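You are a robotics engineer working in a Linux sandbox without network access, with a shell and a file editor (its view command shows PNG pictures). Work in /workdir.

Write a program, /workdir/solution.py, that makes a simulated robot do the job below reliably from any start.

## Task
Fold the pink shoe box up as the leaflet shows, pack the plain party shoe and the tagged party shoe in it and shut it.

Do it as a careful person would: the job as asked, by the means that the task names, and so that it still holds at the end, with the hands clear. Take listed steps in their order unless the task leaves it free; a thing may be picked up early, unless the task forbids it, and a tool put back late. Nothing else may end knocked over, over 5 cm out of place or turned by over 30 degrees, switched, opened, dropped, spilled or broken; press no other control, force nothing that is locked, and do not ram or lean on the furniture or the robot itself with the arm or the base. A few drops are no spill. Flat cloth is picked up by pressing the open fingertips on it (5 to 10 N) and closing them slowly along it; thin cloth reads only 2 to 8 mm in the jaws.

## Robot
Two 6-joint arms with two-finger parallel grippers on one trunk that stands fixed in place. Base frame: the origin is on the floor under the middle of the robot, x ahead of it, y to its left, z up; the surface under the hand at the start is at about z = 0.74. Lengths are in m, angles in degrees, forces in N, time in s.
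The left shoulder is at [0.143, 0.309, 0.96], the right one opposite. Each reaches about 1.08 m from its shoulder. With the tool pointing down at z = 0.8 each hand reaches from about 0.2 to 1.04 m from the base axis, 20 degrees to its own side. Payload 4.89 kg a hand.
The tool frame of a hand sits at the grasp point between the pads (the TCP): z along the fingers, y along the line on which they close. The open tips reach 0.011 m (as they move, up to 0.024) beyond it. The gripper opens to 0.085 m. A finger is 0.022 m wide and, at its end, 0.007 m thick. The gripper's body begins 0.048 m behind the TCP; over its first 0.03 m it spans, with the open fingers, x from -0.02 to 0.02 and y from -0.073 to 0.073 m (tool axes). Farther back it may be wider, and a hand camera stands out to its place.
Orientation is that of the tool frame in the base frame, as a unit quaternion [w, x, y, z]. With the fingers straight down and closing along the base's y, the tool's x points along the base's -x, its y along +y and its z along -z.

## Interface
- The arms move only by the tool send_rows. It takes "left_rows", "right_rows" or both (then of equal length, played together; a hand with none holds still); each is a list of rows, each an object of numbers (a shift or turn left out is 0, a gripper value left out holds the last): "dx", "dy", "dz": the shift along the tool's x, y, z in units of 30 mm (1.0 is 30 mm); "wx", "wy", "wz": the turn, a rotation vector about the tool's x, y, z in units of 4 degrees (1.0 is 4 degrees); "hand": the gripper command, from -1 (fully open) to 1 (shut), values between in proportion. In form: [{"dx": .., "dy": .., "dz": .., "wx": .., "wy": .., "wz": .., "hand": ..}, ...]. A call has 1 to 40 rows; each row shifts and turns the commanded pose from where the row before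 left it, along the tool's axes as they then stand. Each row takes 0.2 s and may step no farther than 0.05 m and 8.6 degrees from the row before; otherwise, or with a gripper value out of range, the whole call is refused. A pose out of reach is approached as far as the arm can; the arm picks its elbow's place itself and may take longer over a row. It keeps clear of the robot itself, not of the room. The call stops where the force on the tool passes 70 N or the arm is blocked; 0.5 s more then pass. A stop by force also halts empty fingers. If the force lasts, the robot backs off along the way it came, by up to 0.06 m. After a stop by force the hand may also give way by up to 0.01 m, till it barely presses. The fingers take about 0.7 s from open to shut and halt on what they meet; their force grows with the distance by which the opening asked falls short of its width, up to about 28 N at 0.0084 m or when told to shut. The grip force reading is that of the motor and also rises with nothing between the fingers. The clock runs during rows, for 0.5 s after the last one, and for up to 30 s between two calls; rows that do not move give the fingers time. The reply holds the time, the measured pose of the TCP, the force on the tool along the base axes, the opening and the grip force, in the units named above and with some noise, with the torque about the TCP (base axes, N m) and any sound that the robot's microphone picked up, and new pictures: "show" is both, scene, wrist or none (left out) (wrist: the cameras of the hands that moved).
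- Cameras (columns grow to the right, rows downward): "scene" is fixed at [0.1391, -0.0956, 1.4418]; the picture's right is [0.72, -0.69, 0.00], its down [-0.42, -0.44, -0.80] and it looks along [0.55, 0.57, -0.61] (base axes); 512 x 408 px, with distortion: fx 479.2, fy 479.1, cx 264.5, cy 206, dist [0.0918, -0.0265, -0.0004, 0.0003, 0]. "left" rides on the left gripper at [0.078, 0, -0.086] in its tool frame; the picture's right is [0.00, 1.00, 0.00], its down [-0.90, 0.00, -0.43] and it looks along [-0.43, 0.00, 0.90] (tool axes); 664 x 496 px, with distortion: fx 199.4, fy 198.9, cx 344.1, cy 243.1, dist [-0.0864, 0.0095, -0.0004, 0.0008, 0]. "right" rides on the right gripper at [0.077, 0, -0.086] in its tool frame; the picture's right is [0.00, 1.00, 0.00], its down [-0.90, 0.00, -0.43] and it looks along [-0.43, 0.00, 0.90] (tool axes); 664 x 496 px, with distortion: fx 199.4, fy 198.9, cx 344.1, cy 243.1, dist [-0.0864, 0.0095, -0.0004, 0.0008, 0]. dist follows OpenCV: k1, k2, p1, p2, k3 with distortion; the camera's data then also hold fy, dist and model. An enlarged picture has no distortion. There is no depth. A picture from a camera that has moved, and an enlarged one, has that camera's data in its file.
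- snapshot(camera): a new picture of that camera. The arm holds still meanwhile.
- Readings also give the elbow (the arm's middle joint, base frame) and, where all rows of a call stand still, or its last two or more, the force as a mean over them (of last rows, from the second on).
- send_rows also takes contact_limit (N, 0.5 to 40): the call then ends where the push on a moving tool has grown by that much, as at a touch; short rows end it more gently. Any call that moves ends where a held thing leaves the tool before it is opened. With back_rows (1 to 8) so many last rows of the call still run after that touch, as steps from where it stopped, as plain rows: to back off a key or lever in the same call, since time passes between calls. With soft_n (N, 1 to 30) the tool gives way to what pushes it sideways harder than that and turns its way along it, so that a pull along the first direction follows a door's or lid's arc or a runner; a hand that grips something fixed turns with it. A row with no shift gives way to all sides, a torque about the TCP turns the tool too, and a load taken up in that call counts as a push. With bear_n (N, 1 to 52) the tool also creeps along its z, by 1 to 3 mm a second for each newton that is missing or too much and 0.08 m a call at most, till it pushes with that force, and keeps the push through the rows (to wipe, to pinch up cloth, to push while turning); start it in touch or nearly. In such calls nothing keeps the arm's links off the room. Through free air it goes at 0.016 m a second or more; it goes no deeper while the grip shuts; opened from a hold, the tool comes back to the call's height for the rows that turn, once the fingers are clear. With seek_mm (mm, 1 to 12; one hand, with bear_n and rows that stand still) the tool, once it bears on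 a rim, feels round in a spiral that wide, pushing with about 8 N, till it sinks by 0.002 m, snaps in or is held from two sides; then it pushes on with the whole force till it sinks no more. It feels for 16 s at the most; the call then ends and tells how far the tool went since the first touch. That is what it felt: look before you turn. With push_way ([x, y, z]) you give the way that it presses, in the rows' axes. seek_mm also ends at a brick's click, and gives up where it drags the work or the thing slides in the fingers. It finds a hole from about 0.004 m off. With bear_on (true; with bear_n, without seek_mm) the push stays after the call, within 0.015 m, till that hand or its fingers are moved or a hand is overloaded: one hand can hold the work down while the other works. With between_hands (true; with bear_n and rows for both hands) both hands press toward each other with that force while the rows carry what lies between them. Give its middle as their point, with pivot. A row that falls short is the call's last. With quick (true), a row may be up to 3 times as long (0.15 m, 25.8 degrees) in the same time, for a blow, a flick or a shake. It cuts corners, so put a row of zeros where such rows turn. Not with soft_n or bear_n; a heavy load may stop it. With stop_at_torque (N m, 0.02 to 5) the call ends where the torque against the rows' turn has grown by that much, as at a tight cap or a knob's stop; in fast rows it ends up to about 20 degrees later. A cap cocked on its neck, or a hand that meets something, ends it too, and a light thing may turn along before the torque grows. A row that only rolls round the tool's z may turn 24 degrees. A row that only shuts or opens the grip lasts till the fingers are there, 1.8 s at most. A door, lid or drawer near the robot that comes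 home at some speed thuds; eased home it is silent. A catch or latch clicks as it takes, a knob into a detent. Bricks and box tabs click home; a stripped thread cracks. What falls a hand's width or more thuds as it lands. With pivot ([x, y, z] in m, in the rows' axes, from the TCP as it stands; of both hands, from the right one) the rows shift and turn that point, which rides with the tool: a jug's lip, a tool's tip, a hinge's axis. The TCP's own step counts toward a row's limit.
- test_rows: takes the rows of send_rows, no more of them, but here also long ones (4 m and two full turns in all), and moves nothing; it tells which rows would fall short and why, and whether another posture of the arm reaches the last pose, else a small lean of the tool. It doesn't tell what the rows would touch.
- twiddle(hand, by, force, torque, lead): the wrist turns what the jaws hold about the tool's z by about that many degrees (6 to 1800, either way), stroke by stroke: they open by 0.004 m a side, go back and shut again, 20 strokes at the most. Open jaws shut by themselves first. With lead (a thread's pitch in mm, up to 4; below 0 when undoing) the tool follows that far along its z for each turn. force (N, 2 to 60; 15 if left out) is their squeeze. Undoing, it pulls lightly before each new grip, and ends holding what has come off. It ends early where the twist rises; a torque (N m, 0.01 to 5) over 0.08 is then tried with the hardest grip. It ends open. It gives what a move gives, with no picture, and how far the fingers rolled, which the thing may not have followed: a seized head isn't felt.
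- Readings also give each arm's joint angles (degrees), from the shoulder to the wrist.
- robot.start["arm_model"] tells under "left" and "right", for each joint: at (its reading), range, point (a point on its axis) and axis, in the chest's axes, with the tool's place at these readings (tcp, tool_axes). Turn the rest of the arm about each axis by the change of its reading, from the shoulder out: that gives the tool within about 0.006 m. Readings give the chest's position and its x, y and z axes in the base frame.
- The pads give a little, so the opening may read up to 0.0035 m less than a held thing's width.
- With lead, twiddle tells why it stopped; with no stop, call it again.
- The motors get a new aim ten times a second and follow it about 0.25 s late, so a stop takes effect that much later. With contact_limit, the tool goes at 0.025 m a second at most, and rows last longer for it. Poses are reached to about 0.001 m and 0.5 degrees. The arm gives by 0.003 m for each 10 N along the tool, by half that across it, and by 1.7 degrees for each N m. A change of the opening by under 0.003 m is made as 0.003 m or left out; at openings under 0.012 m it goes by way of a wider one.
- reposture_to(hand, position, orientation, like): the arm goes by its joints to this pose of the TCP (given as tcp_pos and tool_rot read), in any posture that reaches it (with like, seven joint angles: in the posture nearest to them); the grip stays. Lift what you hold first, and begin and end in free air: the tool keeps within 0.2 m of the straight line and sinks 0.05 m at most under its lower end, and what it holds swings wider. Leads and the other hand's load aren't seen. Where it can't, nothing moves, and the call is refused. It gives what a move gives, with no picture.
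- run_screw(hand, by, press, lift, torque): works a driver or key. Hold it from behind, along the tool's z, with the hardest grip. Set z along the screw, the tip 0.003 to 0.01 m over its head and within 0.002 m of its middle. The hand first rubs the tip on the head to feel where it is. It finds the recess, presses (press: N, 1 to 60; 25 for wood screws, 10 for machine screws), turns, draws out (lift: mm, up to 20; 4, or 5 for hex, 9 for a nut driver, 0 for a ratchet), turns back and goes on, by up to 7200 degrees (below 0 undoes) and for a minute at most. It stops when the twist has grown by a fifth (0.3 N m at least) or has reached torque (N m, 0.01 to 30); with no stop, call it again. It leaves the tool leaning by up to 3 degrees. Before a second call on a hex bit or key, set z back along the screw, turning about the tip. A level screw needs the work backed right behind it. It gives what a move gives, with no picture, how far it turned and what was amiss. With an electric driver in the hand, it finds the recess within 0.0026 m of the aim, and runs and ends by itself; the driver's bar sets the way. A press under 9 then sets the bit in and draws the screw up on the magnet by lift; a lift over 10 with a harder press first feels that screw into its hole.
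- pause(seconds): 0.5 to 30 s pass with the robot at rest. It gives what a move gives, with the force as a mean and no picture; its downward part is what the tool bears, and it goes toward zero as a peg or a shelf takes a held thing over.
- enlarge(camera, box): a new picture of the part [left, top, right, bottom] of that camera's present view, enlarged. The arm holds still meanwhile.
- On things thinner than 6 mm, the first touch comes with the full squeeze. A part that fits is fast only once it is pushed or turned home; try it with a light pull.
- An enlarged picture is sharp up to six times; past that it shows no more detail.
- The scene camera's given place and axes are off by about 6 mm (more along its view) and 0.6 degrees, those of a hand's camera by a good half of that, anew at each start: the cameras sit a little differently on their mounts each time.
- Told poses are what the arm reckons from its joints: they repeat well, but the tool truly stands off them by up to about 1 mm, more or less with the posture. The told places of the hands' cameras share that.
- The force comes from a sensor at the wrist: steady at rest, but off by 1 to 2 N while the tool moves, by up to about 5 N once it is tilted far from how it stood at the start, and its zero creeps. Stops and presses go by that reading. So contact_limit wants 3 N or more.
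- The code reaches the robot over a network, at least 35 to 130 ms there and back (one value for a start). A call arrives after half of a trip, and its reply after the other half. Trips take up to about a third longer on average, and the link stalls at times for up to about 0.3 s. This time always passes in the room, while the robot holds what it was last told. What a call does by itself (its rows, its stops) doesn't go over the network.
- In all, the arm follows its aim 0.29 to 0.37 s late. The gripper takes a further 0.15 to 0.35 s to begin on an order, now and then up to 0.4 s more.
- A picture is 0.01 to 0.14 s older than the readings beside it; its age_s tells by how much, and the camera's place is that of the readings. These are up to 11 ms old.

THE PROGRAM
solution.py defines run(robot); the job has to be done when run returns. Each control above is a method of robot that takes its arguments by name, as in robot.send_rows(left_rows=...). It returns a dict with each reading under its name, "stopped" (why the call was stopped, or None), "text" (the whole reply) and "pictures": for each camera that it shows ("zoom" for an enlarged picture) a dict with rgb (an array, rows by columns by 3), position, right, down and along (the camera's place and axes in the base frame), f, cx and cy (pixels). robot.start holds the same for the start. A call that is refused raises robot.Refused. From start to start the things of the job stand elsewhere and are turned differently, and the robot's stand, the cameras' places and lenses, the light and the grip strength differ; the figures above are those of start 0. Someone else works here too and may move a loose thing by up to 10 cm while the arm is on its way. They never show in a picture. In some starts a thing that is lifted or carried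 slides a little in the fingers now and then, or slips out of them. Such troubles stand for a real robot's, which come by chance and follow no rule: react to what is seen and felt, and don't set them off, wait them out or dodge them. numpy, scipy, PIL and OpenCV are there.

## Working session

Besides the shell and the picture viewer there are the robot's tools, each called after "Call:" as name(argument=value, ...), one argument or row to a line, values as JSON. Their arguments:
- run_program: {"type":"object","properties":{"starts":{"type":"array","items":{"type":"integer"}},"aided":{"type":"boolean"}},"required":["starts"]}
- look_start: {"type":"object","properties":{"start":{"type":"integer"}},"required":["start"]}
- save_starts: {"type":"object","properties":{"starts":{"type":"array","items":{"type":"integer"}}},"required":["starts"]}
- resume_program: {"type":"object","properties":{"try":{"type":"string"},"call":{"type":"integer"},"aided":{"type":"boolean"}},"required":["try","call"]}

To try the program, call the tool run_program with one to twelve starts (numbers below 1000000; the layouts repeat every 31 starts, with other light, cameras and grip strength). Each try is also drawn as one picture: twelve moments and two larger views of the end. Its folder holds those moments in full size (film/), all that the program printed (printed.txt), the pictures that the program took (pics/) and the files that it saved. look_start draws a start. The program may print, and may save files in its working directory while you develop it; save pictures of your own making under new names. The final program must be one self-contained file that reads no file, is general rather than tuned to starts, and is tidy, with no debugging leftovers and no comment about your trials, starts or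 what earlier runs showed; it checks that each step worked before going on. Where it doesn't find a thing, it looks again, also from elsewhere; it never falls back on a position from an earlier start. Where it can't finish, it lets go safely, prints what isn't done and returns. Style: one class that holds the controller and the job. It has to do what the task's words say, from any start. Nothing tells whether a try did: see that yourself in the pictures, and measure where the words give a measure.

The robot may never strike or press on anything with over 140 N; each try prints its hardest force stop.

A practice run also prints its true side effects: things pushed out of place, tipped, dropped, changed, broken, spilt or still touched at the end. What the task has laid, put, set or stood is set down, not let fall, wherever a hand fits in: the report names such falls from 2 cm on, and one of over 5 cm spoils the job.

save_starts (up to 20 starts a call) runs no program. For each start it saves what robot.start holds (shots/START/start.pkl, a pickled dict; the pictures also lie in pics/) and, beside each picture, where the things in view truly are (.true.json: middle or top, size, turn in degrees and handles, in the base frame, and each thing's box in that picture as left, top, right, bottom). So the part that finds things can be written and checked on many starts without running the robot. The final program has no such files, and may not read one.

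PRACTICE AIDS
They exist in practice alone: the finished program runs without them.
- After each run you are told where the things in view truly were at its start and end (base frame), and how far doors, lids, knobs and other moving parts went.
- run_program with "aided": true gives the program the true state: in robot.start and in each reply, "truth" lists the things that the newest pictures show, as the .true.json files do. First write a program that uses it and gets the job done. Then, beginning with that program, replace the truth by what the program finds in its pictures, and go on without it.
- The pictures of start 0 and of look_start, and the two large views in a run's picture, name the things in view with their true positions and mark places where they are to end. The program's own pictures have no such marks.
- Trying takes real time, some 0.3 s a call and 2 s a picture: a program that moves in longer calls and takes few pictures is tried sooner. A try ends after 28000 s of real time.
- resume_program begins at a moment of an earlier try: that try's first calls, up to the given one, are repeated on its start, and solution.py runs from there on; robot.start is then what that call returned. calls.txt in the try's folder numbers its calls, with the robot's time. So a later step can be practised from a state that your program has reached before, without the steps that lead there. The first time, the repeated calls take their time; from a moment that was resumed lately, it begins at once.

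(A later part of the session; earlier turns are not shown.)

```bash
cd /workdir; cat dev/vision.py
```

```text
#TOP
def mirrored(half):
    return half + [(u, -v) for u, v in half[::-1]]


def dotted(outline, spacing):
    """Points along a polygon, its corners among them, and the way out of it at each."""
    corners = np.array([(u, v, 0.0) for u, v in outline])
    points, outs, winding = [], [], np.cross(corners, np.roll(corners, -1, 0)).sum(0)
    for a, b in zip(corners, np.roll(corners, -1, 0)):
        count = max(1, round(np.linalg.norm(b - a) / spacing))
        points += [*np.linspace(a, b, count, endpoint=False)]
        outs += [unit(np.cross(b - a, winding))] * count
    return np.array(points), np.array(outs)


def blank():
    """For each panel of the flat blank: its parent, a point of its crease, the way out from there, its outline."""
    panels = {
        'base': (None, (0, 0), U, mirrored([(-69, 108.3), (69, 108.3)])),
        'front': ('base', (-69, 0), -U, mirrored([(-123, 5), (-132, 11), (-132, 105), (-69, 105)])),
        'back': ('base', (69, 0), U, mirrored([(69, 105), (132, 105)])),
        'lid': ('back', (132, 0), U, mirrored([(132, 97), (266.7, 97)])),
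        'tuck': ('lid', (266.7, 0), U, mirrored([(266.7, 92), (304, 92), (317.5, 85.5), (323, 72)]))}
    ear = [(71, 105), (71, 165), (75, 169), (113.5, 169), (126.5, 145), (130, 105)]
    wing = [(134.5, 97), (139, 111), (149.5, 124.5), (166, 137.5), (190, 150), (240, 150), (259.5, 97)]
    inner = [(66.3, 178.2), (63.2, 238), (50, 238), (48, 240.8), (24, 240.8), (22, 238)]
    for side, h in HAND.items():
        for name, parent, crease, outline in (
                ('front ear', 'front', 105, [(-u, v) for u, v in ear]),
                ('back ear', 'back', 105, ear),
                ('wing', 'lid', 97, wing),
                ('outer', 'base', 108.3, [(-70.5, 108.3), (-70.5, 171.5), (70.5, 171.5), (70.5, 108.3)]),
                ('top', h + ' outer', 171.5, [(-67, 171.5), (-67, 178.2), (67, 178.2), (67, 171.5)]),
                ('inner', h + ' top', 178.2, inner + [(-u, v) for u, v in inner[::-1]])):
            panels[f'{h} {name}'] = parent, (0, side * crease), side * V, [(u, side * v) for u, v in outline]
    return panels


def shoe():
    """Points of a shoe that stands on the origin with its toe along x: on its stuffing, on its upper and round it."""
    edge, outs = dotted(mirrored([(-82, 11), (-67, 21), (-13, 21), (10, 26), (42, 29), (70, 21), (85, 9)]), 9)
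    height = np.interp(edge[:, :1], (-83, -50, 20, 83), (36, 31, 28, 10)) * Z
    toe = [(x, y, 45 - 0.42 * x) for x in (48, 57, 66, 75) for y in (-12, -4, 4, 12)]
    return {'stuffing': np.array([*product((-70, -61, -52, -43, -34, -27, 15, 22), (-10, -3, 3, 10), [33])]),
            'upper': np.vstack([toe, [(31, y, 30) for y in (-12, -7, 7, 12)], (edge - 3 * outs + 0.7 * height)[::2]]),
            'ring': np.vstack([edge + 4 * outs, edge + 3 * outs + height])}


def sample(image, at):
    at = np.float32(at)
    return cv2.remap(image, at[..., 0], at[..., 1], cv2.INTER_LINEAR)


def climb(score, state, steps, rounds=3):
    """The nearest best of a score, sought along each key with ever shorter steps."""
    best = score(state)
    for scale in 0.5 ** np.arange(rounds):
        for _ in range(15):
            before = best
            for key, step in steps.items():
                for way in (step, -step):
                    trial = {**state, key: state[key] + way * scale}
                    value = score(trial)
                    if value > best:
                        best, state = value, trial
                        break
            if best == before:
                break
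    return state


PANELS, SHOE = blank(), shoe()
EDGES = {name: dotted(panel[3], 5) for name, panel in PANELS.items()}
STARTS = np.cumsum([len(points) for points, _ in EDGES.values()])[:-1]
EARS = np.concatenate([['ear' in name] * len(points) for name, (points, _) in EDGES.items()])


#CLASS
class Vision(Core):
    # Seeing

    def view(self, h, picture):
        """A hand camera's picture with the maps that tell card, table, shoe and gripper apart.

        The grey gripper at the foot of each picture gives the camera's colour cast. For finding edges, what is burnt
        out to white is given the card's hue.
        """
        view = {key: np.array(value) for key, value in picture.items() if key != 'model'}
        sharp = np.float32(picture['rgb'])
        soft = cv2.GaussianBlur(sharp, (0, 0), 1) + 6
        red, green, blue = np.log(soft).transpose(2, 0, 1)
        light, tint, warmth = soft.mean(2), red + blue - 2 * green, red - blue
        self.greys[h].append(np.median(warmth[-50:, 300:390]))
        warmth -= np.median(self.greys[h])
        pink, glare = (tint > 0.19) & (light > 55), soft.max(2) > 257
        table = (tint < 0.12) & (warmth > 0.22) & (light > 35)
        plain = pink | table | (light < 56) & np.where(tint < 0.12, warmth * light > 13, tint * light > 10)
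        clear, spread = np.pad(np.ones_like(light)[3:-3, 3:-3], 3), 1.6 * self.width(h)
        slot = 10 + 130 * (spread > 50)
        finger = vec((20 + spread, 10), (60 + spread, 55), (260 + spread, 170), (250 + spread, 270), (0, 270),
                     (0, slot), (0.3 * spread, slot), (0.4 * spread, 10))
        for side in HAND:
            cv2.fillPoly(clear, [np.int32(finger * (side, 1) + (view['cx'], view['cy']))], 0)
        ground = cv2.GaussianBlur(np.float32(np.dstack([plain | glare, plain & ~glare])), (0, 0), 1)
        evidence = np.select([pink, table, glare | (light < 55)], [1, -1, 0], -0.3)
        cut = cv2.morphologyEx(red - green, cv2.MORPH_BLACKHAT, np.ones((7, 7))) - 2.5 / light
        cut = np.clip(cut, 0, 0.08) * (light > 0.8 * cv2.blur(light, (9, 9))) * clear
        burnt = np.clip((sharp[..., 2] - 236) / 16, 0, 1)
        magenta = np.maximum(sharp @ np.float32([1, -2, 1]), 200 * burnt - 100)
        burnt = cv2.GaussianBlur(burnt, (0, 0), 1)
        return dict(view, hand=h, tint=np.maximum(tint, 0.8 * burnt - 0.4), light=light, magenta=magenta, burnt=burnt,
                    clear=clear, fair=clear * ~glare, cut=cut, evidence=np.float32(evidence * clear),
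                    maps=np.dstack([np.log(light), ground]))

    def snap(self, h):
        return self.view(h, self.robot.snapshot(camera=h)['pictures'][h])

    def see(self, state, view, points):
        """Where points of the base frame lie in a picture, whose camera sits on its mount as the state has it."""
        mount = vec(*(state.get((view['hand'], i), 0) for i in range(6)))
        axes = np.column_stack([view['right'], view['down'], view['along']])
        local = ((points - 1000 * view['position']) @ axes - mount[:3]) @ cv2.Rodrigues(np.radians(mount[3:]))[0]
        x, y = np.moveaxis(np.clip(local[..., :2] / np.maximum(local[..., 2:], 1), -4, 4), -1, 0)
        k1, k2, p1, p2, k3 = view['dist']
        r2 = x * x + y * y
        g = 1 + r2 * (k1 + r2 * (k2 + r2 * k3))
        x, y = x * g + 2 * p1 * x * y + p2 * (r2 + 2 * x * x), y * g + p1 * (r2 + 2 * y * y) + 2 * p2 * x * y
        return np.stack([view['f'] * x + view['cx'], view['fy'] * y + view['cy']], -1)

    def shape(self, state):
        """The points along the edges of all panels, with the panel's normal and the way out at each."""
        frames = {None: (turn(Z, state['angle']), vec(state['x'], state['y'], TABLE + 1.3))}
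        parts = []
        for name, (parent, crease, out, _) in PANELS.items():
            axes, origin = frames[parent]
            folded = axes @ turn(vec(out[1], -out[0], 0), state[name])
            frames[name] = axes, origin = folded, origin + (axes - folded)[:, :2] @ crease
            points, outs = EDGES[name]
            parts.append([points @ axes.T + origin, np.tile(axes[:, 2], (len(points), 1)), outs @ axes.T])
        return np.concatenate(parts, 1)

    def faces(self, state, view, points, normals):
        """The pixels of the points, taken on that face of the card which looks toward the camera."""
        side = np.sign(((1000 * view['position'] - points) * normals).sum(1, keepdims=True))
        return self.see(state, view, points + 1.3 * side * normals)

    def silhouette(self, view, pixels):
        mask = np.zeros(view['light'].shape, np.uint8)
        for outline in np.split(np.int32(np.round(8 * pixels)), STARTS):
            cv2.fillPoly(mask, [outline], 1, shift=3)
        return mask

    def overlap(self, state, views):
        """How well the box covers what is pink in the pictures, and its ears' edges the grey strips of cut card."""
        points, normals, _ = self.shape(state)
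        total = 0
        for view in views:
            pixels = self.faces(state, view, points, normals)
            mask = self.silhouette(view, pixels)
            total += cv2.mean(view['evidence'], mask)[0] * cv2.countNonZero(mask)
            total += 300 * sample(view['cut'], pixels[None, EARS]).sum()
        return total

    def excess(self, state, view):
        """How many pink pixels lie close beyond the box's outline."""
        points, normals, _ = self.shape(state)
        mask = self.silhouette(view, self.faces(state, view, points, normals))
        beyond = cv2.distanceTransform(1 - mask, cv2.DIST_L2, 3)
        return ((beyond > 2.5) & (beyond < 12) & (view['evidence'] > 0)).sum()

    def match(self, state, view, reach):
        """The outline points where the card is seen to end, their pixels and normals, and how many should be seen."""
        points, normals, outs = self.shape(state)
        pixels, ahead, beyond = (self.faces(state, view, points + step, normals)
                                 for step in (0, np.cross(normals, outs), outs))
        across = (ahead - pixels)[:, ::-1] * (1, -1)
        across /= np.linalg.norm(across, axis=1, keepdims=True) + 1e-9
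        across *= np.sign(((beyond - pixels) * across).sum(1, keepdims=True))
        near = pixels[:, None] + vec(-2.5, 2.5, 4)[:, None] * across[:, None]
        due = (sample(self.silhouette(view, pixels), near) == (1, 0, 0)).all(1)
        due &= sample(view['maps'][..., 1] * view['clear'], near)[:, 0] > 0.5
        due &= sample(view['burnt'], near)[:, 2] < 0.3
        offsets = np.arange(-reach - 3, reach + 3.1, 0.5)
        magenta, tint, light = (sample(view[key], pixels[:, None] + offsets[:, None] * across[:, None])
                                for key in ('magenta', 'tint', 'light'))
        fall = (magenta[:, 4:-8] + magenta[:, 5:-7] - magenta[:, 7:-5] - magenta[:, 8:-4]) / (light[:, :-12] + 1)
        fall *= (tint[:, :-12] > 0.14) & (tint[:, 12:] < 0.55 * tint[:, :-12])
        fall *= (light[:, :-12] > 45) & (light[:, 12:] > 0)
        offsets = offsets[6:-6]
        peak = offsets[np.argmax(fall * (1 - 0.4 * np.abs(offsets) / reach), 1)]
        weights = np.maximum(fall - 0.5 * fall.max(1, keepdims=True), 0) * (np.abs(offsets - peak[:, None]) < 2)
        found = np.flatnonzero(due & (fall.max(1) > 0.15) & (weights.sum(1) > 0) & (np.abs(peak) < reach))
        offset = weights[found] @ offsets / weights[found].sum(1)
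        return found, pixels[found] + offset[:, None] * across[found], across[found], due.sum()

    def refine(self, state, views, spread):
        """Fit the outline to the edges seen; spread tells how far each free key may be off.

        Returns the state, and for each picture how many outline points lie on an edge and how many should.
        """
        spread = {**spread, **{(view['hand'], 'blur'): 0.5 for view in views}}
        sigma, first = vec(*spread.values()), vec(*(state.get(key, 0) for key in spread))
        x = first.copy()
        for reach in (9, 6, 4, 3, 3):
            matches = [self.match(state, view, reach) for view in views]

            def misfit(x):
                trial = {**state, **dict(zip(spread, x))}
                points, normals, _ = self.shape(trial)
                return [((self.faces(trial, view, points[found], normals[found]) - pixels) * across).sum(1)
                        + trial[view['hand'], 'blur'] for view, (found, pixels, across, _) in zip(views, matches)]
            errors = np.concatenate(misfit(x))
            slopes = np.column_stack([(np.concatenate(misfit(x + step)) - errors) * 20
                                      for step in 0.05 * np.eye(len(x))])
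            change = np.zeros(len(x))
            for _ in range(5):
                weighted = slopes.T / (2 + 2 * ((errors + slopes @ change) / (0.25 * reach)) ** 2)
                change = -np.linalg.solve(weighted @ slopes + np.diag(sigma ** -2),
                                          weighted @ errors + (x - first) / sigma ** 2)
            x += change
            state = {**state, **dict(zip(spread, x))}
        return state, np.array([((np.abs(errors) < 1.2).sum(), due) for errors, (*_, due) in zip(misfit(x), matches)])

    def locate(self, views, scans=(), wide=False):
        """The box's state that fits the pictures, with the named panels tried at all angles, or None."""
        def score(state):
            return self.overlap(state, views) - 0.5 * sum(abs(state[name] - self.state[name]) for name in PANELS)
        steps = dict(x=16, y=16, angle=6)
        offsets = [(u, v, a) for u in (-70, 0, 70) for v in (-70, 0, 70) for a in (-25, 0, 25)] if wide else [(0, 0, 0)]
        trials = [{**self.state, **{key: self.state[key] + d for key, d in zip(PLACE, offset)}} for offset in offsets]
        state = max((climb(score, trial, steps, 2) for trial in trials), key=score)
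        for _ in range(2):
            for name in scans:
                angles = range(-60, 133, 4) if 'ear' in name else range(0, 121 if name in ('front', 'back') else 91, 3)
                state = max([state] + [{**state, name: angle} for angle in angles], key=score)
            state = climb(score, state, {**steps, **dict.fromkeys(sorted(self.loose), 8)})
        state, counts = self.refine(state, views, {**dict.fromkeys(PLACE, 10), **dict.fromkeys(sorted(self.loose), 5)})
        seen, due = counts.sum(0)
        self.note(views, scans, state, counts)
        return state if seen > max(130, 0.45 * due) else None

    def look(self, *scans):
        """Find the box anew with the hands that are free; where that fails, look from other places."""
        free = [h for h in HANDS if h not in self.busy]
        for nudge in (vec(-40, 0, 40), vec(80, 0, 0), vec(-40, 0, -40), None):
            views = [self.snap(h) for h in free]
            state = self.locate(views, scans) or self.locate(views, scans, wide=True)
            if state:
                self.state = state
                return views
            if nudge is None:
                raise RuntimeError('the box cannot be made out')
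            for h in free:
                self.shift(h, nudge, wait=2)

    def shoe_pixels(self, view, places, points):
        """Where points of a shoe lie in a picture, for each place (x, y, z of its sole's middle, heading, pitch)."""
        axes = Rotation.from_euler('ZY', places[:, 3:], degrees=True).inv().as_matrix()
        return self.see(self.state, view, points @ axes + places[:, None, :3])

    def shoe_score(self, views, places, quorum, stride=1):
        """How well a shoe fits the pictures at each place: light stuffing, a dark upper, card or table round it.

        A place that is in view in fewer pictures than the quorum scores less.
        """
        total = count = 0
        for view in views:
            clear = view['clear'].copy()
            if self.packed is not None:
                pixels = self.shoe_pixels(view, self.in_base([self.packed]), SHOE['ring'])
                cv2.fillConvexPoly(clear, cv2.convexHull(np.int32(pixels)), 0)
            means, weight = [], 1
            for points in SHOE.values():
                at = self.shoe_pixels(view, places, points[::stride])
                seen = sample(clear, at)[..., None] + 1e-4
                means.append((sample(view['maps'], at) * seen).sum(1).T / seen.sum((1, 2)))
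                weight = np.minimum(weight, np.clip(2.5 * seen.mean((1, 2)) - 1, 0, 1))
            stuffing, upper, ring = means
            fit = np.clip(stuffing[0] - upper[0], -1, 1.1) + 1.4 * ring[1] - 1.2 * upper[1] - stuffing[2]
            total, count = total + weight * fit, count + weight
        return total / np.maximum(count, quorum)

    def fit_shoe(self, views, places, quorum, askew):
        """The best score and its place, searched from the places given; only a shoe askew may rise and pitch."""
        both = (-1, 0, 1)
        off_level = both if askew else [0]
        scores = np.concatenate([self.shoe_score(views, part, quorum, 3)
                                 for part in np.array_split(places, len(places) // 5000 + 1)])
        steps = np.array([*product(both, both, off_level, both, off_level)]) * (1, 1, 1, 0.8, 0.8)
        places = places[np.argsort(scores)[-12:]]
        for size in (8, 8, 4, 4, 4, 2, 2, 1, 1):
            trials = places[:, None] + size * steps
            scores = self.shoe_score(views, trials.reshape(-1, 5), quorum).reshape(len(places), -1)
            places = trials[range(len(places)), scores.argmax(1)]
        return scores.max(), places[scores.max(1).argmax()]

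    def find_shoe(self, views, places, least):
        """The place at which a shoe fits best, or None; one that stands on its sole is preferred."""
        raised = places[:, 2] > TABLE + 5
        quorum = 0.75 * len(views) if raised.any() else 0.7
        fits = {askew: self.fit_shoe(views, places[raised == askew], quorum, askew) for askew in set(raised)}
        score, place = fits[max(fits, key=lambda askew: fits[askew][0] - 0.2 * askew)]
        self.note_shoe(views, score, place)
        return place if score > least else None

    def slip(self, h, place):
        """How far toward its toe a shoe in the hand lies from a place, told by where its stuffing begins.

        The glossy heel before it is dark, or mirrors the ground.
        """
        view, line = self.snap(h), np.array([*product(range(-140, 30), (-5, 0, 5), [33])])
        maps = sample(view['maps'], self.shoe_pixels(view, self.in_base([place]), line))
        light, ground, plain = maps.reshape(-1, 3, 3).mean(1).T
        paper = light - plain
        heel = np.where(light > 1, np.minimum(light + 0.5 * ground, paper + 0.4), 9)
        steps = {x - 64: paper[x + 2:x + 32].mean() - heel[x - 14:x - 2].mean() for x in range(14, 138)}
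        best = max(steps, key=steps.get); self.note_slip(h, view, place, best, steps[best])
        return best if steps[best] > 1 else 0

    def in_base(self, places):
        places = np.array(places, float)
        return np.column_stack([places[:, :3] @ self.axes.T + self.origin, places[:, 3:] + (self.state['angle'], 0)])

    def in_box(self, place):
        return vec(*(place[:3] - self.origin) @ self.axes, wrap(place[3] - self.state['angle']), place[4])

    def survey(self, views):
        """Find the edges of the table, as distances from the blank along the table's own axes."""
        way = np.arange(-700, 700, 5.0)
        grid = np.dstack([*np.meshgrid(way, way), np.zeros((len(way),) * 2)])
        votes = sum(sample(view['fair'] * (view['maps'][..., 2] - 0.5), self.see(self.state, view, grid + self.origin))
                    for view in views)

        def score(edges):
            u, v, _ = np.moveaxis(grid @ turn(Z, edges['angle']), -1, 0)
            depth = np.min([u - edges['front'], edges['back'] - u, v - edges['right'], edges['left'] - v], 0)
            return (np.clip(depth / 5 + 0.5, 0, 1) * votes).sum()
        edges = dict(angle=self.state['angle'], front=-120, back=300, left=300, right=-300)
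        for _ in range(2):
            edges = climb(score, edges, {**dict.fromkeys(edges, 32), 'angle': 6}, 4)
        self.table = dict(edges, origin=self.origin, axes=turn(Z, edges['angle']))

    def spot_shoe(self, side, views, least):
        """Seek a shoe all over the table on a side of the box, and keep its place in mind; returns it, or None."""
        table = self.table
        ahead, across = np.arange(table['front'], table['back'] - 100, 16), np.arange(table['right'], table['left'], 16)
        spots = np.array([*product(ahead, across, [0])]) @ table['axes'].T + table['origin']
        u, v, _ = ((spots - self.origin) @ self.axes).T
        spots = spots[side * v > np.where(u > 160, 40, 120)]
        places = [(*spot, heading, 0) for spot in spots for heading in range(0, 360, 20)]
        place = self.find_shoe(views, np.array(places), least)
        if place is not None:
            self.shoes[side] = place
        return place

    def find_blank(self, views):
        """The blank's rough place, tried from all over the reach of the arms."""
        def score(state):
            return self.overlap(state, views)
        trials = sorted(({**self.state, 'x': x, 'y': y, 'angle': a} for x in range(400, 900, 80)
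                         for y in range(-480, 561, 80) for a in range(-90, 91, 30)), key=score)
        return max((climb(score, trial, dict(x=32, y=32, angle=12), 4) for trial in trials[-6:]), key=score)

    def calibrate(self):
        """Find the blank, and from it how the hand cameras truly sit on their mounts; then the table and the shoes."""
        mounts = {(h, i): sigma for h in HANDS for i, sigma in enumerate((2, 2, 5, 0.3, 0.3, 0.3))}
        views = [self.view(h, self.now['pictures'][h]) for h in HANDS]
        for _ in range(3):
            self.state = self.find_blank(views)
            self.park(1, -1)
            views = [self.snap(h) for h in HANDS]
            self.state = self.find_blank(views)
            for side, h in HAND.items():
                for azimuth in (100, 180, 260):
                    axes = tool(camera=azimuth - self.state['angle'])
                    tip = vec(50, 60 * side, 180) - 60 * axes[:, 0]
                    self.move({h: self.viewpoint(side, tip, axes)}, wait=2, strict=False)
                    views.append(self.snap(h))
                self.park(side)
            state, counts = self.refine(self.state, views, {**dict.fromkeys(PLACE, 20), **mounts})
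            self.note(views, (), state, counts)
            if (counts[:, 0] > 0.45 * counts[:, 1]).all():
                self.state = state
                self.survey(views)
                for side in HAND:
                    self.spot_shoe(side, views, 0.9)
                return
            views = [self.snap(h) for h in HANDS]
        raise RuntimeError('the flat blank cannot be made out')
```

```bash
cd /workdir; cat dev/mk.py dev/dbg.py dev/final.py dev/t31.py dev/probe.txt; grep -n '===' runs/113_start28/log.txt runs/110_start24/log.txt
```

```text
"""mk.py [RUN MARK] <<body : builds a dev solution.py"""
import sys,pickle,re
def parts():
    top=cls=''
    for f in ('core','vision','steps'):
        a,b=open(f'/workdir/dev/{f}.py').read().split('#CLASS\n'); top+=a.replace('#TOP\n',''); cls+=b+'\n\n'
    return top,cls
def source(): return ''.join(parts())
if __name__=='__main__':
    import numpy as np
    s=source()+open('/workdir/dev/dbg.py').read()+'class J(Debug, Steps): pass\ndef run(robot):\n    d = J(Spy(robot))\n'
    if len(sys.argv)>2:
        s+=f"    d.__dict__.update(pickle.loads({open(f'/workdir/runs/{sys.argv[1]}/m_{sys.argv[2]}.pkl','rb').read()!r}))\n"
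    body=sys.stdin.read() or "for step in 'calibrate walls right_side left_side shoes_in shut'.split():\n    getattr(d, step)(); d.mark(step)\nprint('DONE')\n"
    s+='    try:\n'+''.join('        '+l+'\n' for l in body.splitlines())+'    except RuntimeError as e:\n        print("FAILED", e); d.mark("failed")\n'
    open('/workdir/solution.py','w').write(s); compile(s,'s','exec')
#END
import pickle
np.set_printoptions(precision=1, suppress=True, linewidth=220)
SHORT = {'front wall': 'front', 'back wall': 'back', 'lid': 'lid', 'tuck flap': 'tuck'}
for _h in HANDS:
    SHORT.update({f'{_h} {a}': f'{_h} {b}' for a, b in (('front ear',) * 2, ('back ear',) * 2, ('lid wing', 'wing'), ('outer wall', 'outer'), ('wall top', 'top'), ('inner wall', 'inner'))})
def abbr(n): return ''.join(w[0] for w in n.split()).upper()
import builtins
LOG = open('log.txt', 'w')
def print(*a):
    builtins.print(*a, file=LOG, flush=True)
    t = ' '.join(map(str, a))
    if any(k in t for k in ('FAILED', 'HALTED', 'STOP', 'RETRY', 'DONE')): builtins.print(t[:200])
class Spy:
    def __init__(s, robot): s.r = robot; s.start = robot.start; s.n = 0; s.Refused = robot.Refused; s.truth = {}; s.take(robot.start)
    def take(s, rep):
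        t = rep.get('truth') or []
        for x in (t['things'] if isinstance(t, dict) else t): s.truth[x['name']] = dict(x, n=s.n)
    def __getattr__(s, k):
        f = getattr(s.r, k)
        def g(**kw):
            out = f(**kw); s.n += 1; s.take(out); return out
        return g
class Debug:
    verbose = False; angs = False
    def fresh(s): return {k: t for k, t in s.robot.truth.items() if t['n'] >= s.robot.n - 1}
    def true_state(s):
        out = {}
        for k, t in s.fresh().items():
            if k == 'pink shoe box': out.update(x=1000 * t['centre'][0], y=1000 * t['centre'][1], angle=t['yaw'] + 90)
            elif k[14:] in SHORT and 'now' in t: out[SHORT[k[14:]]] = t['now']
        return out
    def view(s, h, picture):
        v = super().view(h, picture); v['raw'] = picture; v['width'] = s.width(h); return v
    def keep(s, views, **kw):
        raw = [(v['hand'], v.get('width', 85), dict(v['raw'], rgb=cv2.imencode('.png', v['raw']['rgb'])[1])) for v in views]
        pickle.dump(dict(views=raw, prior=s.state, loose=s.loose, busy=s.busy, table=s.table, shoes=s.shoes, packed=s.packed, greys=s.greys, truth=s.true_state(), things=s.fresh(), **kw), open(f"{'s' if 'place' in kw else 'b'}_{s.robot.n:03d}.pkl", 'wb'))
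    def note(s, views, scans, state, counts):
        t = s.true_state(); out = f'[{s.robot.n}] look {counts[:, 0].sum()}/{counts[:, 1].sum()} min{(counts[:, 0] / (counts[:, 1] + 1)).min():.2f}'
        out += f" d{s.axes.T[:2, :2] @ vec(state['x'] - s.state['x'], state['y'] - s.state['y'])}"
        if 'x' in t: out += f" ERR{s.axes.T[:2, :2] @ vec(state['x'] - t['x'], state['y'] - t['y'])} {state['angle'] - t['angle']:.1f}"
        out += ''.join(f" {abbr(k)}={state[k]:.0f}" + (f'({t[k]:.0f})' if k in t else '') for k in sorted(s.loose | set(scans)) if k in scans or abs(state[k] - t.get(k, state[k])) > 8)
        print(' '.join(out.split())); s.keep(views, scans=scans, state=state)
    def note_shoe(s, views, score, place):
        out = f'[{s.robot.n}] shoe {score:.2f} {s.in_box(place)}'
        for k, t in s.fresh().items():
            e = turn(Z, t['yaw']).T @ (place[:3] + turn(Z, place[3]) @ turn(V, place[4]) @ (20 * Z) - 1000 * vec(*t['centre'])) if 'party shoe' in k else None
            if e is not None and np.abs(e).max() < 50: out += f" ERR{k[:5]}{e} {wrap(place[3] - t['yaw']):.0f} t{t['tilt']}"
        print(' '.join(out.split())); s.keep(views, place=place)
    def note_slip(s, h, view, place, best, score):
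        pl = s.in_base([place])[0]; out = f'[{s.robot.n}] slip {best} {score:.2f}'
        for k, t in s.fresh().items():
            e = turn(Z, pl[3]).T @ (1000 * vec(*t['centre']) - pl[:3]) if 'party shoe' in k else None
            if e is not None and np.abs(e).max() < 70 and abs(e[1]) < 30: out += f" TRUE{e} t{t['tilt']}"
        print(out); s.keep([view], place=pl, slip=best)
    def move(s, paths, *a, tag='', **kw):
        n = s.clicks
        if 'front' in s.table:
            for h, ps in paths.items():
                side = 1 if h == 'left' else -1; worst = (999,)
                for p, R, _ in ps if isinstance(ps, list) else [ps]:
                    W = p - 242 * R[:, 2]; x, y, _ = W - vec(60, 420 * side, 0)
                    o = turn(Z, np.degrees(np.arctan2(y, x) + side * np.arcsin(134 / np.hypot(x, y)))) @ V
                    w = (W + 100 * unit(np.cross(o, R[:, 2])) + 127 * side * o - s.table['origin']) @ s.table['axes']
                    beyond = s.table['right'] - w[1]
                    c = s.table['left'] - w[1] if side > 0 else min(max(60 - beyond, w[2] - 64, s.table['front'] + 270 - w[0]), max(240 - beyond, w[2] - 156, s.table['front'] + 270 - w[0]))
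                    worst = min(worst, (round(c), tuple(w.round().tolist())))
                if worst[0] < (70 if side > 0 else 90): print(f'[{s.robot.n}] NEAR {h}', *worst)
        try: super().move(paths, *a, **kw)
        except Halted:
            s.say('HALTED'); raise
        if s.clicks > n: tag += ' CLICK'
        if tag or ((s.now['stopped'] or 'short by' in s.now['text']) and 'contact_limit' not in kw) or s.verbose: s.say(tag, paths)
    def say(s, tag, hs=HANDS):
        out = f"[{s.robot.n}] {tag}"
        for h in hs:
            if s.tip(h)[2] > 260: continue
            e = s.axes.T @ (s.measured(h)[0] - s.aim[h][0])
            out += f" |{h[0]} {s.tip(h).round()} F{s.force(h).round()} w{s.width(h):.1f}" + (f" err{e.round()}" if np.abs(e).max() > 2.5 else '')
        if s.now['stopped']: out += ' STOP ' + str(s.now['stopped'])[8:230]
        for l in s.now['text'].split('\n'):
            if 'sound' in l or 'heard' in l or 'short' in l or 'reach' in l: out += ' ## ' + l[:150]
        print(' '.join(out.replace('. ', ' ').replace('.]', ']').split()))
    def ang(s, tag=''):
        if not s.angs: return
        s.robot.snapshot(camera='scene'); t = s.true_state(); out = ''
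        if 'x' in t: out = f"box{s.axes.T[:2, :2] @ vec(t['x'] - s.state['x'], t['y'] - s.state['y'])} {t['angle'] - s.state['angle']:.0f}"
        print('   T', tag, out, ' '.join(f'{abbr(k)}={v:.0f}' for k, v in sorted(t.items()) if k not in PLACE and abs(v - s.state[k]) > 2.5))
    def achieve(s, step, done, failure):
        def check():
            ok = done()
            if not ok: print(f'[{s.robot.n}] RETRY', failure)
            return ok
        super().achieve(step, check, failure)
    def shoe_truth(s, tag=''):
        print('   S', tag, *[f"{k[:5]}{((1000 * vec(*x['centre']) - s.origin) @ s.axes).round()} h{wrap(x['yaw'] - s.state['angle']):.0f} t{x['tilt']} z{x['foot_top_z']}" for k, x in s.fresh().items() if 'party' in k])
    def heights(s):
        if not s.angs: return
        s.robot.snapshot(camera='scene'); t = s.fresh()
        print('   H', *[f"{abbr(k[14:]) or 'base'}{((1000 * vec(*x['centre']) - s.origin) @ s.axes).round()}{x.get('now', '')}" for k, x in t.items() if k[14:] in ('', 'tuck flap', 'lid', 'right lid wing', 'front wall', 'back wall', 'left inner wall') and 'pink' in k], f'w{s.width("left"):.1f}')
    def mark(s, tag):
        print(f'=== {tag} [{s.robot.n}] t={s.now["clock"]:.0f}')
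        pickle.dump(dict(state=s.state, loose=s.loose, busy=s.busy, table=s.table, shoes=s.shoes, packed=s.packed, greys=s.greys), open(f'm_{tag}.pkl', 'wb'))
"final.py : builds the tidy solution.py"
import re,ast
from mk import parts
top,cls=parts()
cls=re.sub(r"class (Vision|Steps)\(\w+\):\n","",cls).replace('class Core:\n','class BoxPacker:\n    """The controller and the job."""\n\n')
out=[]
for l in cls.split('\n'):
    l=re.sub(r"; (self\.(say|ang|heights|shoe_truth|note_slip)|print)\(.*$","",l)
    if re.match(r"\s*(self\.(note|note_shoe|say|ang|heights)\(|print\((f'lifted|'arrange|'aside))",l): continue
    out.append(l)
cls='\n'.join(out)
cls=re.sub(r"    def carry\(.*?\n\n","",cls,flags=re.S)
cls=re.sub(r"self\.carry\(h, (.*)\)\n",r"self.move({h: \1}, step=20, wait=2, retries=0)\n",cls)
cls=re.sub(r"\n{3,}","\n\n",cls).rstrip()+"\n\n\ndef run(robot):\n    BoxPacker(robot).work()\n"
s=re.sub(r"\n{4,}","\n\n\n",top)+cls
ast.parse(s); open('/workdir/solution.py','w').write(s); open('/workdir/dev/final_solution.py','w').write(s)
print(len(s.split('\n')),'lines; longest',max(map(len,s.split('\n')))); print([l.strip()[:60] for l in s.split('\n') if 'print' in l or '; self' in l])
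"dry plan with the planner's scores"
from t18 import *
import builtins
A=[]
NS['print']=lambda *a,**k: LOG.append(a) if a[0]=='front' else A.append(a) if a[0]=='arrange' else builtins.print(*a) if a[0]=='aside' else None
def aside(s,side,zones,way):
    s.robot.place(s); s.robot.rows.clear(); s.thick=42; s.hover_over=lambda side,place:(place,*s.stance(side,place))
    s.put_down=lambda h,way,hand: (s.shoes.__setitem__(side,s.in_base([way[-1]-(0,0,12,0,0)])[0]),Steps.put_down(s,h,way,hand))
    Steps.set_aside(s,side,zones,way); s.thick=3; r=s.robot.rows; del s.put_down
    seq=np.array([[(h[0]-s.origin)@s.axes for h in row] for row in r])[::2],np.array([[s.axes.T@h[1] for h in row] for row in r])[::2]
    s.out.append(f'ASIDE{side} '+fmt(margins(seq,*place_of(s.state),s.table)))
Plan.set_aside=aside; place_of=NS['place_of']
for n,M in marks().items():
    if len(sys.argv)>1 and str(n) not in sys.argv: continue
    A.clear(); p=plan(M['state'],M['table'],M['shoes'])
    first={}
    for a in A: first.setdefault(a[1],a)
    builtins.print(n,' '.join(f"{a[6]:.0f}({a[8]:.0f})/{min(a[7],default=0):.0f}" for a in list(first.values())[:4]), p if 'ASIDE' in p or len(sys.argv)>1 else '')
def long_rows(h, poses):
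    p, R = d.aim[h]; out = []
    for q, S, _ in poses:
        out.append(dict(zip(('dx','dy','dz','wx','wy','wz'), [*(R.T @ (q - p) / 30).tolist(), *(Rotation.from_matrix(R.T @ S).as_rotvec(degrees=True) / 4).tolist()]))); p, R = q, S
    return out
def probe(**paths):
    n = max(map(len, paths.values()))
    t = d.robot.test_rows(**{h + '_rows': long_rows(h, p + p[-1:] * (n - len(p))) for h, p in paths.items()})['text']
    m = re.findall(r'(\w)\w+ hand would fall short.*?\(row (\d+): (.*?); short by ([\d.]+)', t)
    return '+'.join(f"{h}{r}{'B' if 'body' in w else 'A' if 'other' in w else 'J' if 'joint' in w else '?'}{1000 * float(s):.0f}" for h, r, w, s in m) or 'ok'
runs/113_start28/log.txt:4:=== calibrate [17] t=34
runs/110_start24/log.txt:4:=== calibrate [17] t=35
runs/110_start24/log.txt:24:=== failed [69] t=114
```

```bash
cd /workdir; python3 dev/mk.py </dev/null; cd dev; python3 t31.py 24 28 2>&1 | tail -20
```

```text
24 -81(0)/37 -82(0)/31 -44(0)/36 -53(0)/35 fr(374,472,11;152) nearL=-65 links=3| ba(404,448,-17;182) nearL=8 j6L=9 bench=8| ri(395,271,6;176) nearL=-97 bench=5 links=17| le(539,349,3;319) nearL=14| lshoe15/0 | rshoe40/0 | sh(557,196,-33;339) nearL=-2 arms=10 links=-35
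28 -72(0)/34 -62(0)/28 -33(0)/36 -45(0)/36 fr(399,392,-3;176) nearL=-53| ba(408,362,-24;184) nearL=7 bench=-27| ri(546,359,-18;322) | le(546,251,-3;320) | lshoe15/0 | rshoe25/0 | sh(549,149,26;321) 
```

Call:
run_program(
  starts=[28,24],
  aided=true,
)

```text
start 28: the program ran to its end; ended at 769 s after 331 calls; force stops 0; side effects: none; picture: runs/115_start28/film.png
truly, at the start (base frame, m): pink shoe box middle [0.398, 0.392, 0.741], turned -93.0 degrees; plain party shoe middle [0.572, 0.662, 0.76], turned 1.0 degrees; pink shoe box inside top [0.402, 0.392, 0.743], turned -93.0 degrees; tagged party shoe middle [0.589, 0.097, 0.76], turned 9.0 degrees; steel shank middle [0.665, -0.077, 0.779], turned 180.0 degrees; pink shoe box left outer wall middle [0.406, 0.532, 0.741], turned to 0.0 degrees (shut 90.0, open 0.0); leather sole middle [0.625, -0.155, 0.782], turned 180.0 degrees; pink shoe box left wall top middle [0.408, 0.567, 0.741], turned to 0.0 degrees (shut 90.0, open 0.0); pink shoe box left back ear middle [0.505, 0.522, 0.741], turned to 0.0 degrees (shut 90.0, open 0.0); sole rest middle [0.625, -0.13, 0.77], turned -180.0 degrees; pink shoe box left front ear middle [0.307, 0.534, 0.741], turned to -0.0 degrees (shut 90.0, open 0.0); pink shoe box back wall middle [0.499, 0.386, 0.741], turned to -0.0 degrees (shut 90.0, open 0.0); pink shoe box front wall middle [0.298, 0.398, 0.741], turned to 0.0 degrees (shut 90.0, open 0.0); pink shoe box left inner wall middle [0.41, 0.601, 0.741], turned to 0.0 degrees (shut 90.0, open 0.0); pink shoe box left lid wing middle [0.606, 0.501, 0.741], turned to 0.0 degrees (shut 90.0, open 0.0); pink shoe box lid middle [0.597, 0.38, 0.741], turned to -0.0 degrees (shut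 90.0, open 0.0)
truly, at the end (base frame, m): pink shoe box middle [0.58, 0.13, 0.741], turned -128.0 degrees; pink shoe box right wall top middle [0.515, 0.048, 0.805], turned to 88.9 degrees (shut 90.0, open 0.0); pink shoe box left wall top middle [0.645, 0.213, 0.805], turned to 84.4 degrees (shut 90.0, open 0.0); pink shoe box right lid wing middle [0.519, 0.054, 0.779], turned to 87.9 degrees (shut 90.0, open 0.0); pink shoe box right outer wall middle [0.513, 0.045, 0.773], turned to 89.6 degrees (shut 90.0, open 0.0); pink shoe box left lid wing middle [0.64, 0.208, 0.779], turned to 87.9 degrees (shut 90.0, open 0.0); pink shoe box right inner wall middle [0.517, 0.05, 0.774], turned to 91.5 degrees (shut 90.0, open 0.0); pink shoe box left outer wall middle [0.647, 0.216, 0.773], turned to 89.6 degrees (shut 90.0, open 0.0); pink shoe box left inner wall middle [0.643, 0.21, 0.774], turned to 96.0 degrees (shut 90.0, open 0.0); pink shoe box lid middle [0.58, 0.13, 0.803], turned to 90.3 degrees (shut 90.0, open 0.0); leaflet middle [0.837, 0.415, 0.873], turned -89.0 degrees; pink shoe box tuck flap middle [0.528, 0.171, 0.773], turned to 89.3 degrees (shut 90.0, open 0.0); pink shoe box front wall middle [0.525, 0.173, 0.773], turned to 89.2 degrees (shut 90.0, open 0.0); pink shoe box back wall middle [0.634, 0.088, 0.773], turned to 91.2 degrees (shut 90.0, open 0.0); leather sole middle [0.625, -0.155, 0.782], turned 180.0 degrees; steel shank middle [0.665, -0.077, 0.779], turned 180.0 degrees
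truly, parts that move: pink shoe box left outer wall turns from 90 (shut) to 0 (open) degrees: 0 at the start, 0 to 90.5 on the way, 89.6 at the end; pink shoe box left wall top turns from 90 (shut) to 0 (open) degrees: 0 at the start, -0.8 to 89 on the way, 84.4 at the end; pink shoe box left back ear turns from 90 (shut) to 0 (open) degrees: 0 at the start, -57.6 to 159.3 on the way, 89.6 at the end; pink shoe box left front ear turns from 90 (shut) to 0 (open) degrees: -0 at the start, -23.4 to 158.3 on the way, 89.6 at the end; pink shoe box back wall turns from 90 (shut) to 0 (open) degrees: -0 at the start, -0.2 to 155.8 on the way, 91.2 at the end; pink shoe box front wall turns from 90 (shut) to 0 (open) degrees: 0 at the start, 0 to 147 on the way, 89.2 at the end; pink shoe box left inner wall turns from 90 (shut) to 0 (open) degrees: 0 at the start, 0 to 131.3 on the way, 96 at the end; pink shoe box left lid wing turns from 90 (shut) to 0 (open) degrees: 0 at the start, 0 to 94.9 on the way, 87.9 at the end
[238] down |l [-5 6 22] F[-1 1 1] w43.5 STOP in row 10 (left hand): the force on the tool changed by as much as was asked; the commanded pose now lies on the row's line, as far along as the tool got
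[269] down |r [-30 -6 31] F[ 1 -1 1] w42.2 STOP in row 9 (right hand): the force on the tool changed by as much as was asked; the commanded pose now lies on the row's line, as far along as the tool go
DONE

start 24: the program ran to its end; ended at 118 s after 82 calls; force stops 0; side effects: none; picture: runs/115_start24/film.png
truly, at the start (base frame, m): pink shoe box middle [0.374, 0.472, 0.741], turned -79.0 degrees; plain party shoe middle [0.635, 0.69, 0.76], turned -22.0 degrees; pink shoe box inside top [0.378, 0.473, 0.743], turned -79.0 degrees; tagged party shoe middle [0.616, 0.164, 0.76], turned -41.0 degrees; pink shoe box back wall middle [0.473, 0.492, 0.741], turned to -0.0 degrees (shut 90.0, open 0.0); pink shoe box left outer wall middle [0.346, 0.61, 0.741], turned to 0.0 degrees (shut 90.0, open 0.0); pink shoe box left back ear middle [0.445, 0.625, 0.741], turned to 0.0 degrees (shut 90.0, open 0.0); leather sole middle [0.625, -0.105, 0.782], turned 180.0 degrees; pink shoe box left wall top middle [0.34, 0.644, 0.741], turned to 0.0 degrees (shut 90.0, open 0.0); steel shank middle [0.665, -0.027, 0.779], turned 180.0 degrees; pink shoe box left inner wall middle [0.333, 0.677, 0.741], turned to 0.0 degrees (shut 90.0, open 0.0); pink shoe box front wall middle [0.276, 0.453, 0.741], turned to 0.0 degrees (shut 90.0, open 0.0); pink shoe box left front ear middle [0.25, 0.586, 0.741], turned to -0.0 degrees (shut 90.0, open 0.0); pink shoe box left lid wing middle [0.548, 0.63, 0.741], turned to 0.0 degrees (shut 90.0, open 0.0); pink shoe box lid middle [0.57, 0.512, 0.741], turned to -0.0 degrees (shut 90.0, open 0.0); sole rest middle [0.625, -0.08, 0.77], turned -180.0 degrees
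truly, at the end (base frame, m): pink shoe box middle [0.376, 0.463, 0.742], turned -79.0 degrees; plain party shoe middle [0.635, 0.69, 0.76], turned -22.0 degrees; pink shoe box inside top [0.38, 0.463, 0.743], turned -79.0 degrees; tagged party shoe middle [0.616, 0.164, 0.76], turned -41.0 degrees; pink shoe box left inner wall middle [0.334, 0.668, 0.742], turned to 0.0 degrees (shut 90.0, open 0.0); pink shoe box left wall top middle [0.341, 0.634, 0.742], turned to -0.0 degrees (shut 90.0, open 0.0); pink shoe box right wall top middle [0.411, 0.291, 0.742], turned to -0.0 degrees (shut 90.0, open 0.0); pink shoe box right outer wall middle [0.404, 0.325, 0.742], turned to 0.1 degrees (shut 90.0, open 0.0); pink shoe box right inner wall middle [0.418, 0.258, 0.742], turned to -0.0 degrees (shut 90.0, open 0.0); pink shoe box left outer wall middle [0.348, 0.6, 0.742], turned to 0.1 degrees (shut 90.0, open 0.0); pink shoe box right back ear middle [0.5, 0.349, 0.742], turned to 0.1 degrees (shut 90.0, open 0.0); pink shoe box left back ear middle [0.446, 0.616, 0.742], turned to 0.0 degrees (shut 90.0, open 0.0); pink shoe box right front ear middle [0.306, 0.31, 0.742], turned to 0.0 degrees (shut 90.0, open 0.0); pink shoe box left front ear middle [0.252, 0.576, 0.742], turned to -0.0 degrees (shut 90.0, open 0.0); pink shoe box back wall middle [0.475, 0.483, 0.742], turned to 0.0 degrees (shut 90.0, open 0.0); pink shoe box right lid wing middle [0.597, 0.384, 0.742], turned to 0.0 degrees (shut 90.0, open 0.0)
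truly, parts that move: pink shoe box back wall turns from 90 (shut) to 0 (open) degrees: -0 at the start, -0 to 0.1 on the way, 0 at the end; pink shoe box left outer wall turns from 90 (shut) to 0 (open) degrees: 0 at the start, 0 to 0.1 on the way, 0.1 at the end; pink shoe box left back ear turns from 90 (shut) to 0 (open) degrees: 0 at the start, 0 to 0 on the way, 0 at the end; pink shoe box left wall top turns from 90 (shut) to 0 (open) degrees: 0 at the start, 0 to 0 on the way, -0 at the end; pink shoe box left inner wall turns from 90 (shut) to 0 (open) degrees: 0 at the start, 0 to 0 on the way, 0 at the end; pink shoe box front wall turns from 90 (shut) to 0 (open) degrees: 0 at the start, 0 to 0.1 on the way, 0.1 at the end; pink shoe box left front ear turns from 90 (shut) to 0 (open) degrees: -0 at the start, -0 to -0 on the way, -0 at the end; pink shoe box left lid wing turns from 90 (shut) to 0 (open) degrees: 0 at the start, 0 to 0.2 on the way, 0.2 at the end
[30] HALTED |l [-152 90 46] F[-0 1 -0] w0.0 |r [50 21 3] F[-8 -9 40] w0.0 ## left hand out of reach, approached as far as the arm can: row 3 (row 3: the arm would meet the robot's body; short by 0.007
[39] RETRY the front wall does not stand
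[51] HALTED |l [ 50 -21 3] F[-5 -4 42] w0.0 |r [ -60 -139 190] F[ 1 0 -0] w0.0 ## right hand out of reach, approached as far as the arm can: row 5 (row 5: the arm would meet the other arm; short by 0.
[60] RETRY the front wall does not stand
[73] HALTED |l [-151 88 49] F[-1 1 -0] w0.0 |r [50 20 3] F[ -7 -11 40] w0.0 ## left hand out of reach, approached as far as the arm can: row 3 (row 3: the arm would meet the robot's body; short by 0.0
[82] RETRY the front wall does not stand
FAILED the front wall does not stand
```

```bash
cd /workdir; cut -c1-330 runs/115_start24/log.txt; grep -n 'RETRY\|HALT\|NEAR\|front \|arrange\|===' runs/115_start28/log.txt | cut -c1-200
```

```text
[17] look 2296/2364 min0.92 d[ 1.7 -0. ] ERR[-0.2 0.3] 0.2
[17] shoe 1.38 [298.3 162.5 0. -41.6 0. ] ERRplain[-0.3 -0.4 0. ] -8 t0
[17] shoe 1.30 [ 177.8 -351.7 0. -51.2 0. ] ERRtagge[ 1.7 -1.1 0. ] 1 t0
=== calibrate [17] t=35
front 1 False
[24] look 490/510 min0.92 d[-0.2 0.1] ERR[-0.5 0.5] 0.3
[28] look 323/332 min0.97 d[0.1 0.9] ERR[-0.3 0.2] 0.3
[30] HALTED |l [-152 90 46] F[-0 1 -0] w0.0 |r [50 21 3] F[-8 -9 40] w0.0 ## left hand out of reach, approached as far as the arm can: row 3 (row 3: the arm would meet the robot's body; short by 0.007 m and 0.0 degrees)
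[39] look 707/720 min0.97 d[-0.4 -7.3] ERR[-0.4 0. ] 0.3 F=0
[39] RETRY the front wall does not stand
front -1 False
[46] look 467/489 min0.91 d[ 0.3 -0.2] ERR[-0.1 -0.1] 0.4
[50] look 310/317 min0.97 d[ 0.3 -0.1] ERR[-0.1 -0.1] 0.3
[51] HALTED |l [ 50 -21 3] F[-5 -4 42] w0.0 |r [ -60 -139 190] F[ 1 0 -0] w0.0 ## right hand out of reach, approached as far as the arm can: row 5 (row 5: the arm would meet the other arm; short by 0.025 m and 2.0 degrees)
[60] look 708/730 min0.96 d[0.3 2.8] ERR[-0.4 -0.2] 0.3 F=3
[60] RETRY the front wall does not stand
front 1 False
[67] look 467/508 min0.79 d[0. 0.5] ERR[-0.3 0.3] 0.3
[71] look 312/328 min0.95 d[0.5 1.1] ERR[0.1 1. ] 0.3
[73] HALTED |l [-151 88 49] F[-1 1 -0] w0.0 |r [50 20 3] F[ -7 -11 40] w0.0 ## left hand out of reach, approached as far as the arm can: row 3 (row 3: the arm would meet the robot's body; short by 0.009 m and 0.0 degrees)
[82] look 711/723 min0.98 d[-0.8 -7.5] ERR[-0.5 -0.4] 0.4 F=0
[82] RETRY the front wall does not stand
FAILED the front wall does not stand
=== failed [82] t=118
4:=== calibrate [17] t=34
5:front 1 True
9:[43] front bent |l [-31 75 32] F[-17 0 18] w0.0 err[-6 -0 6] |r [55 21 3] F[ 4 -5 39] w0.0 err[4 1 0]
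14:arrange (630, 10, -45) [402.3 391.5  -4.2] -143.7 -> [408.3 364.5 -23.9] -71.9 [76.8 35.5] 0
17:arrange (630, 10, -45) [409.4 365.4 -23.7] -72.3 -> [406.4 365.4 -24.5] -72.0 [76.5 34.1] 0
19:[68] NEAR right 49 (128.0, -591.0, 182.0)
22:=== walls [93] t=212
26:arrange (640, 0, -46) [407.  372.  -23.1] -787.9 -> [548.  360.  -18.3] -62.8 [53.8 29.2] 0
29:arrange (640, 0, -46) [549.7 360.1 -18.2] -63.3 -> [546.7 360.1 -17.5] -62.8 [53.5 26.4] 0
41:=== right_side [151] t=366
45:arrange (590, -20, -22) [540.8 362.7 -18.8] -162.1 -> [546.8 251.7  -2.3] -32.9 [81.5 35.4] 0
48:arrange (590, -20, -22) [546.8 251.4  -2.4] -32.9 -> [546.8 251.4  -2.2] -32.9 [81.7 35.2] 0
58:=== left_side [208] t=514
62:arrange (620, 0, -42) [545.7 254.8  -2.6] -143.4 -> [545.7 341.8 -11.8] -44.9 [141.7  35. ] 0
65:arrange (620, 0, -42) [546.5 341.7 -11.9] -45.1 -> [543.5 347.7 -13.1] -45.0 [134.7  37. ] 0
95:=== shoes_in [275] t=633
97:arrange (575, -10, -22) [555.6 339.1 -13.8] -484.5 -> [558.6 144.1 -36.5] -77.8 [] 0
100:arrange (575, -10, -22) [559.9 143.7 -36.4] -78.5 -> [556.9 143.7 -36.7] -77.8 [] 0
117:=== shut [331] t=769
```

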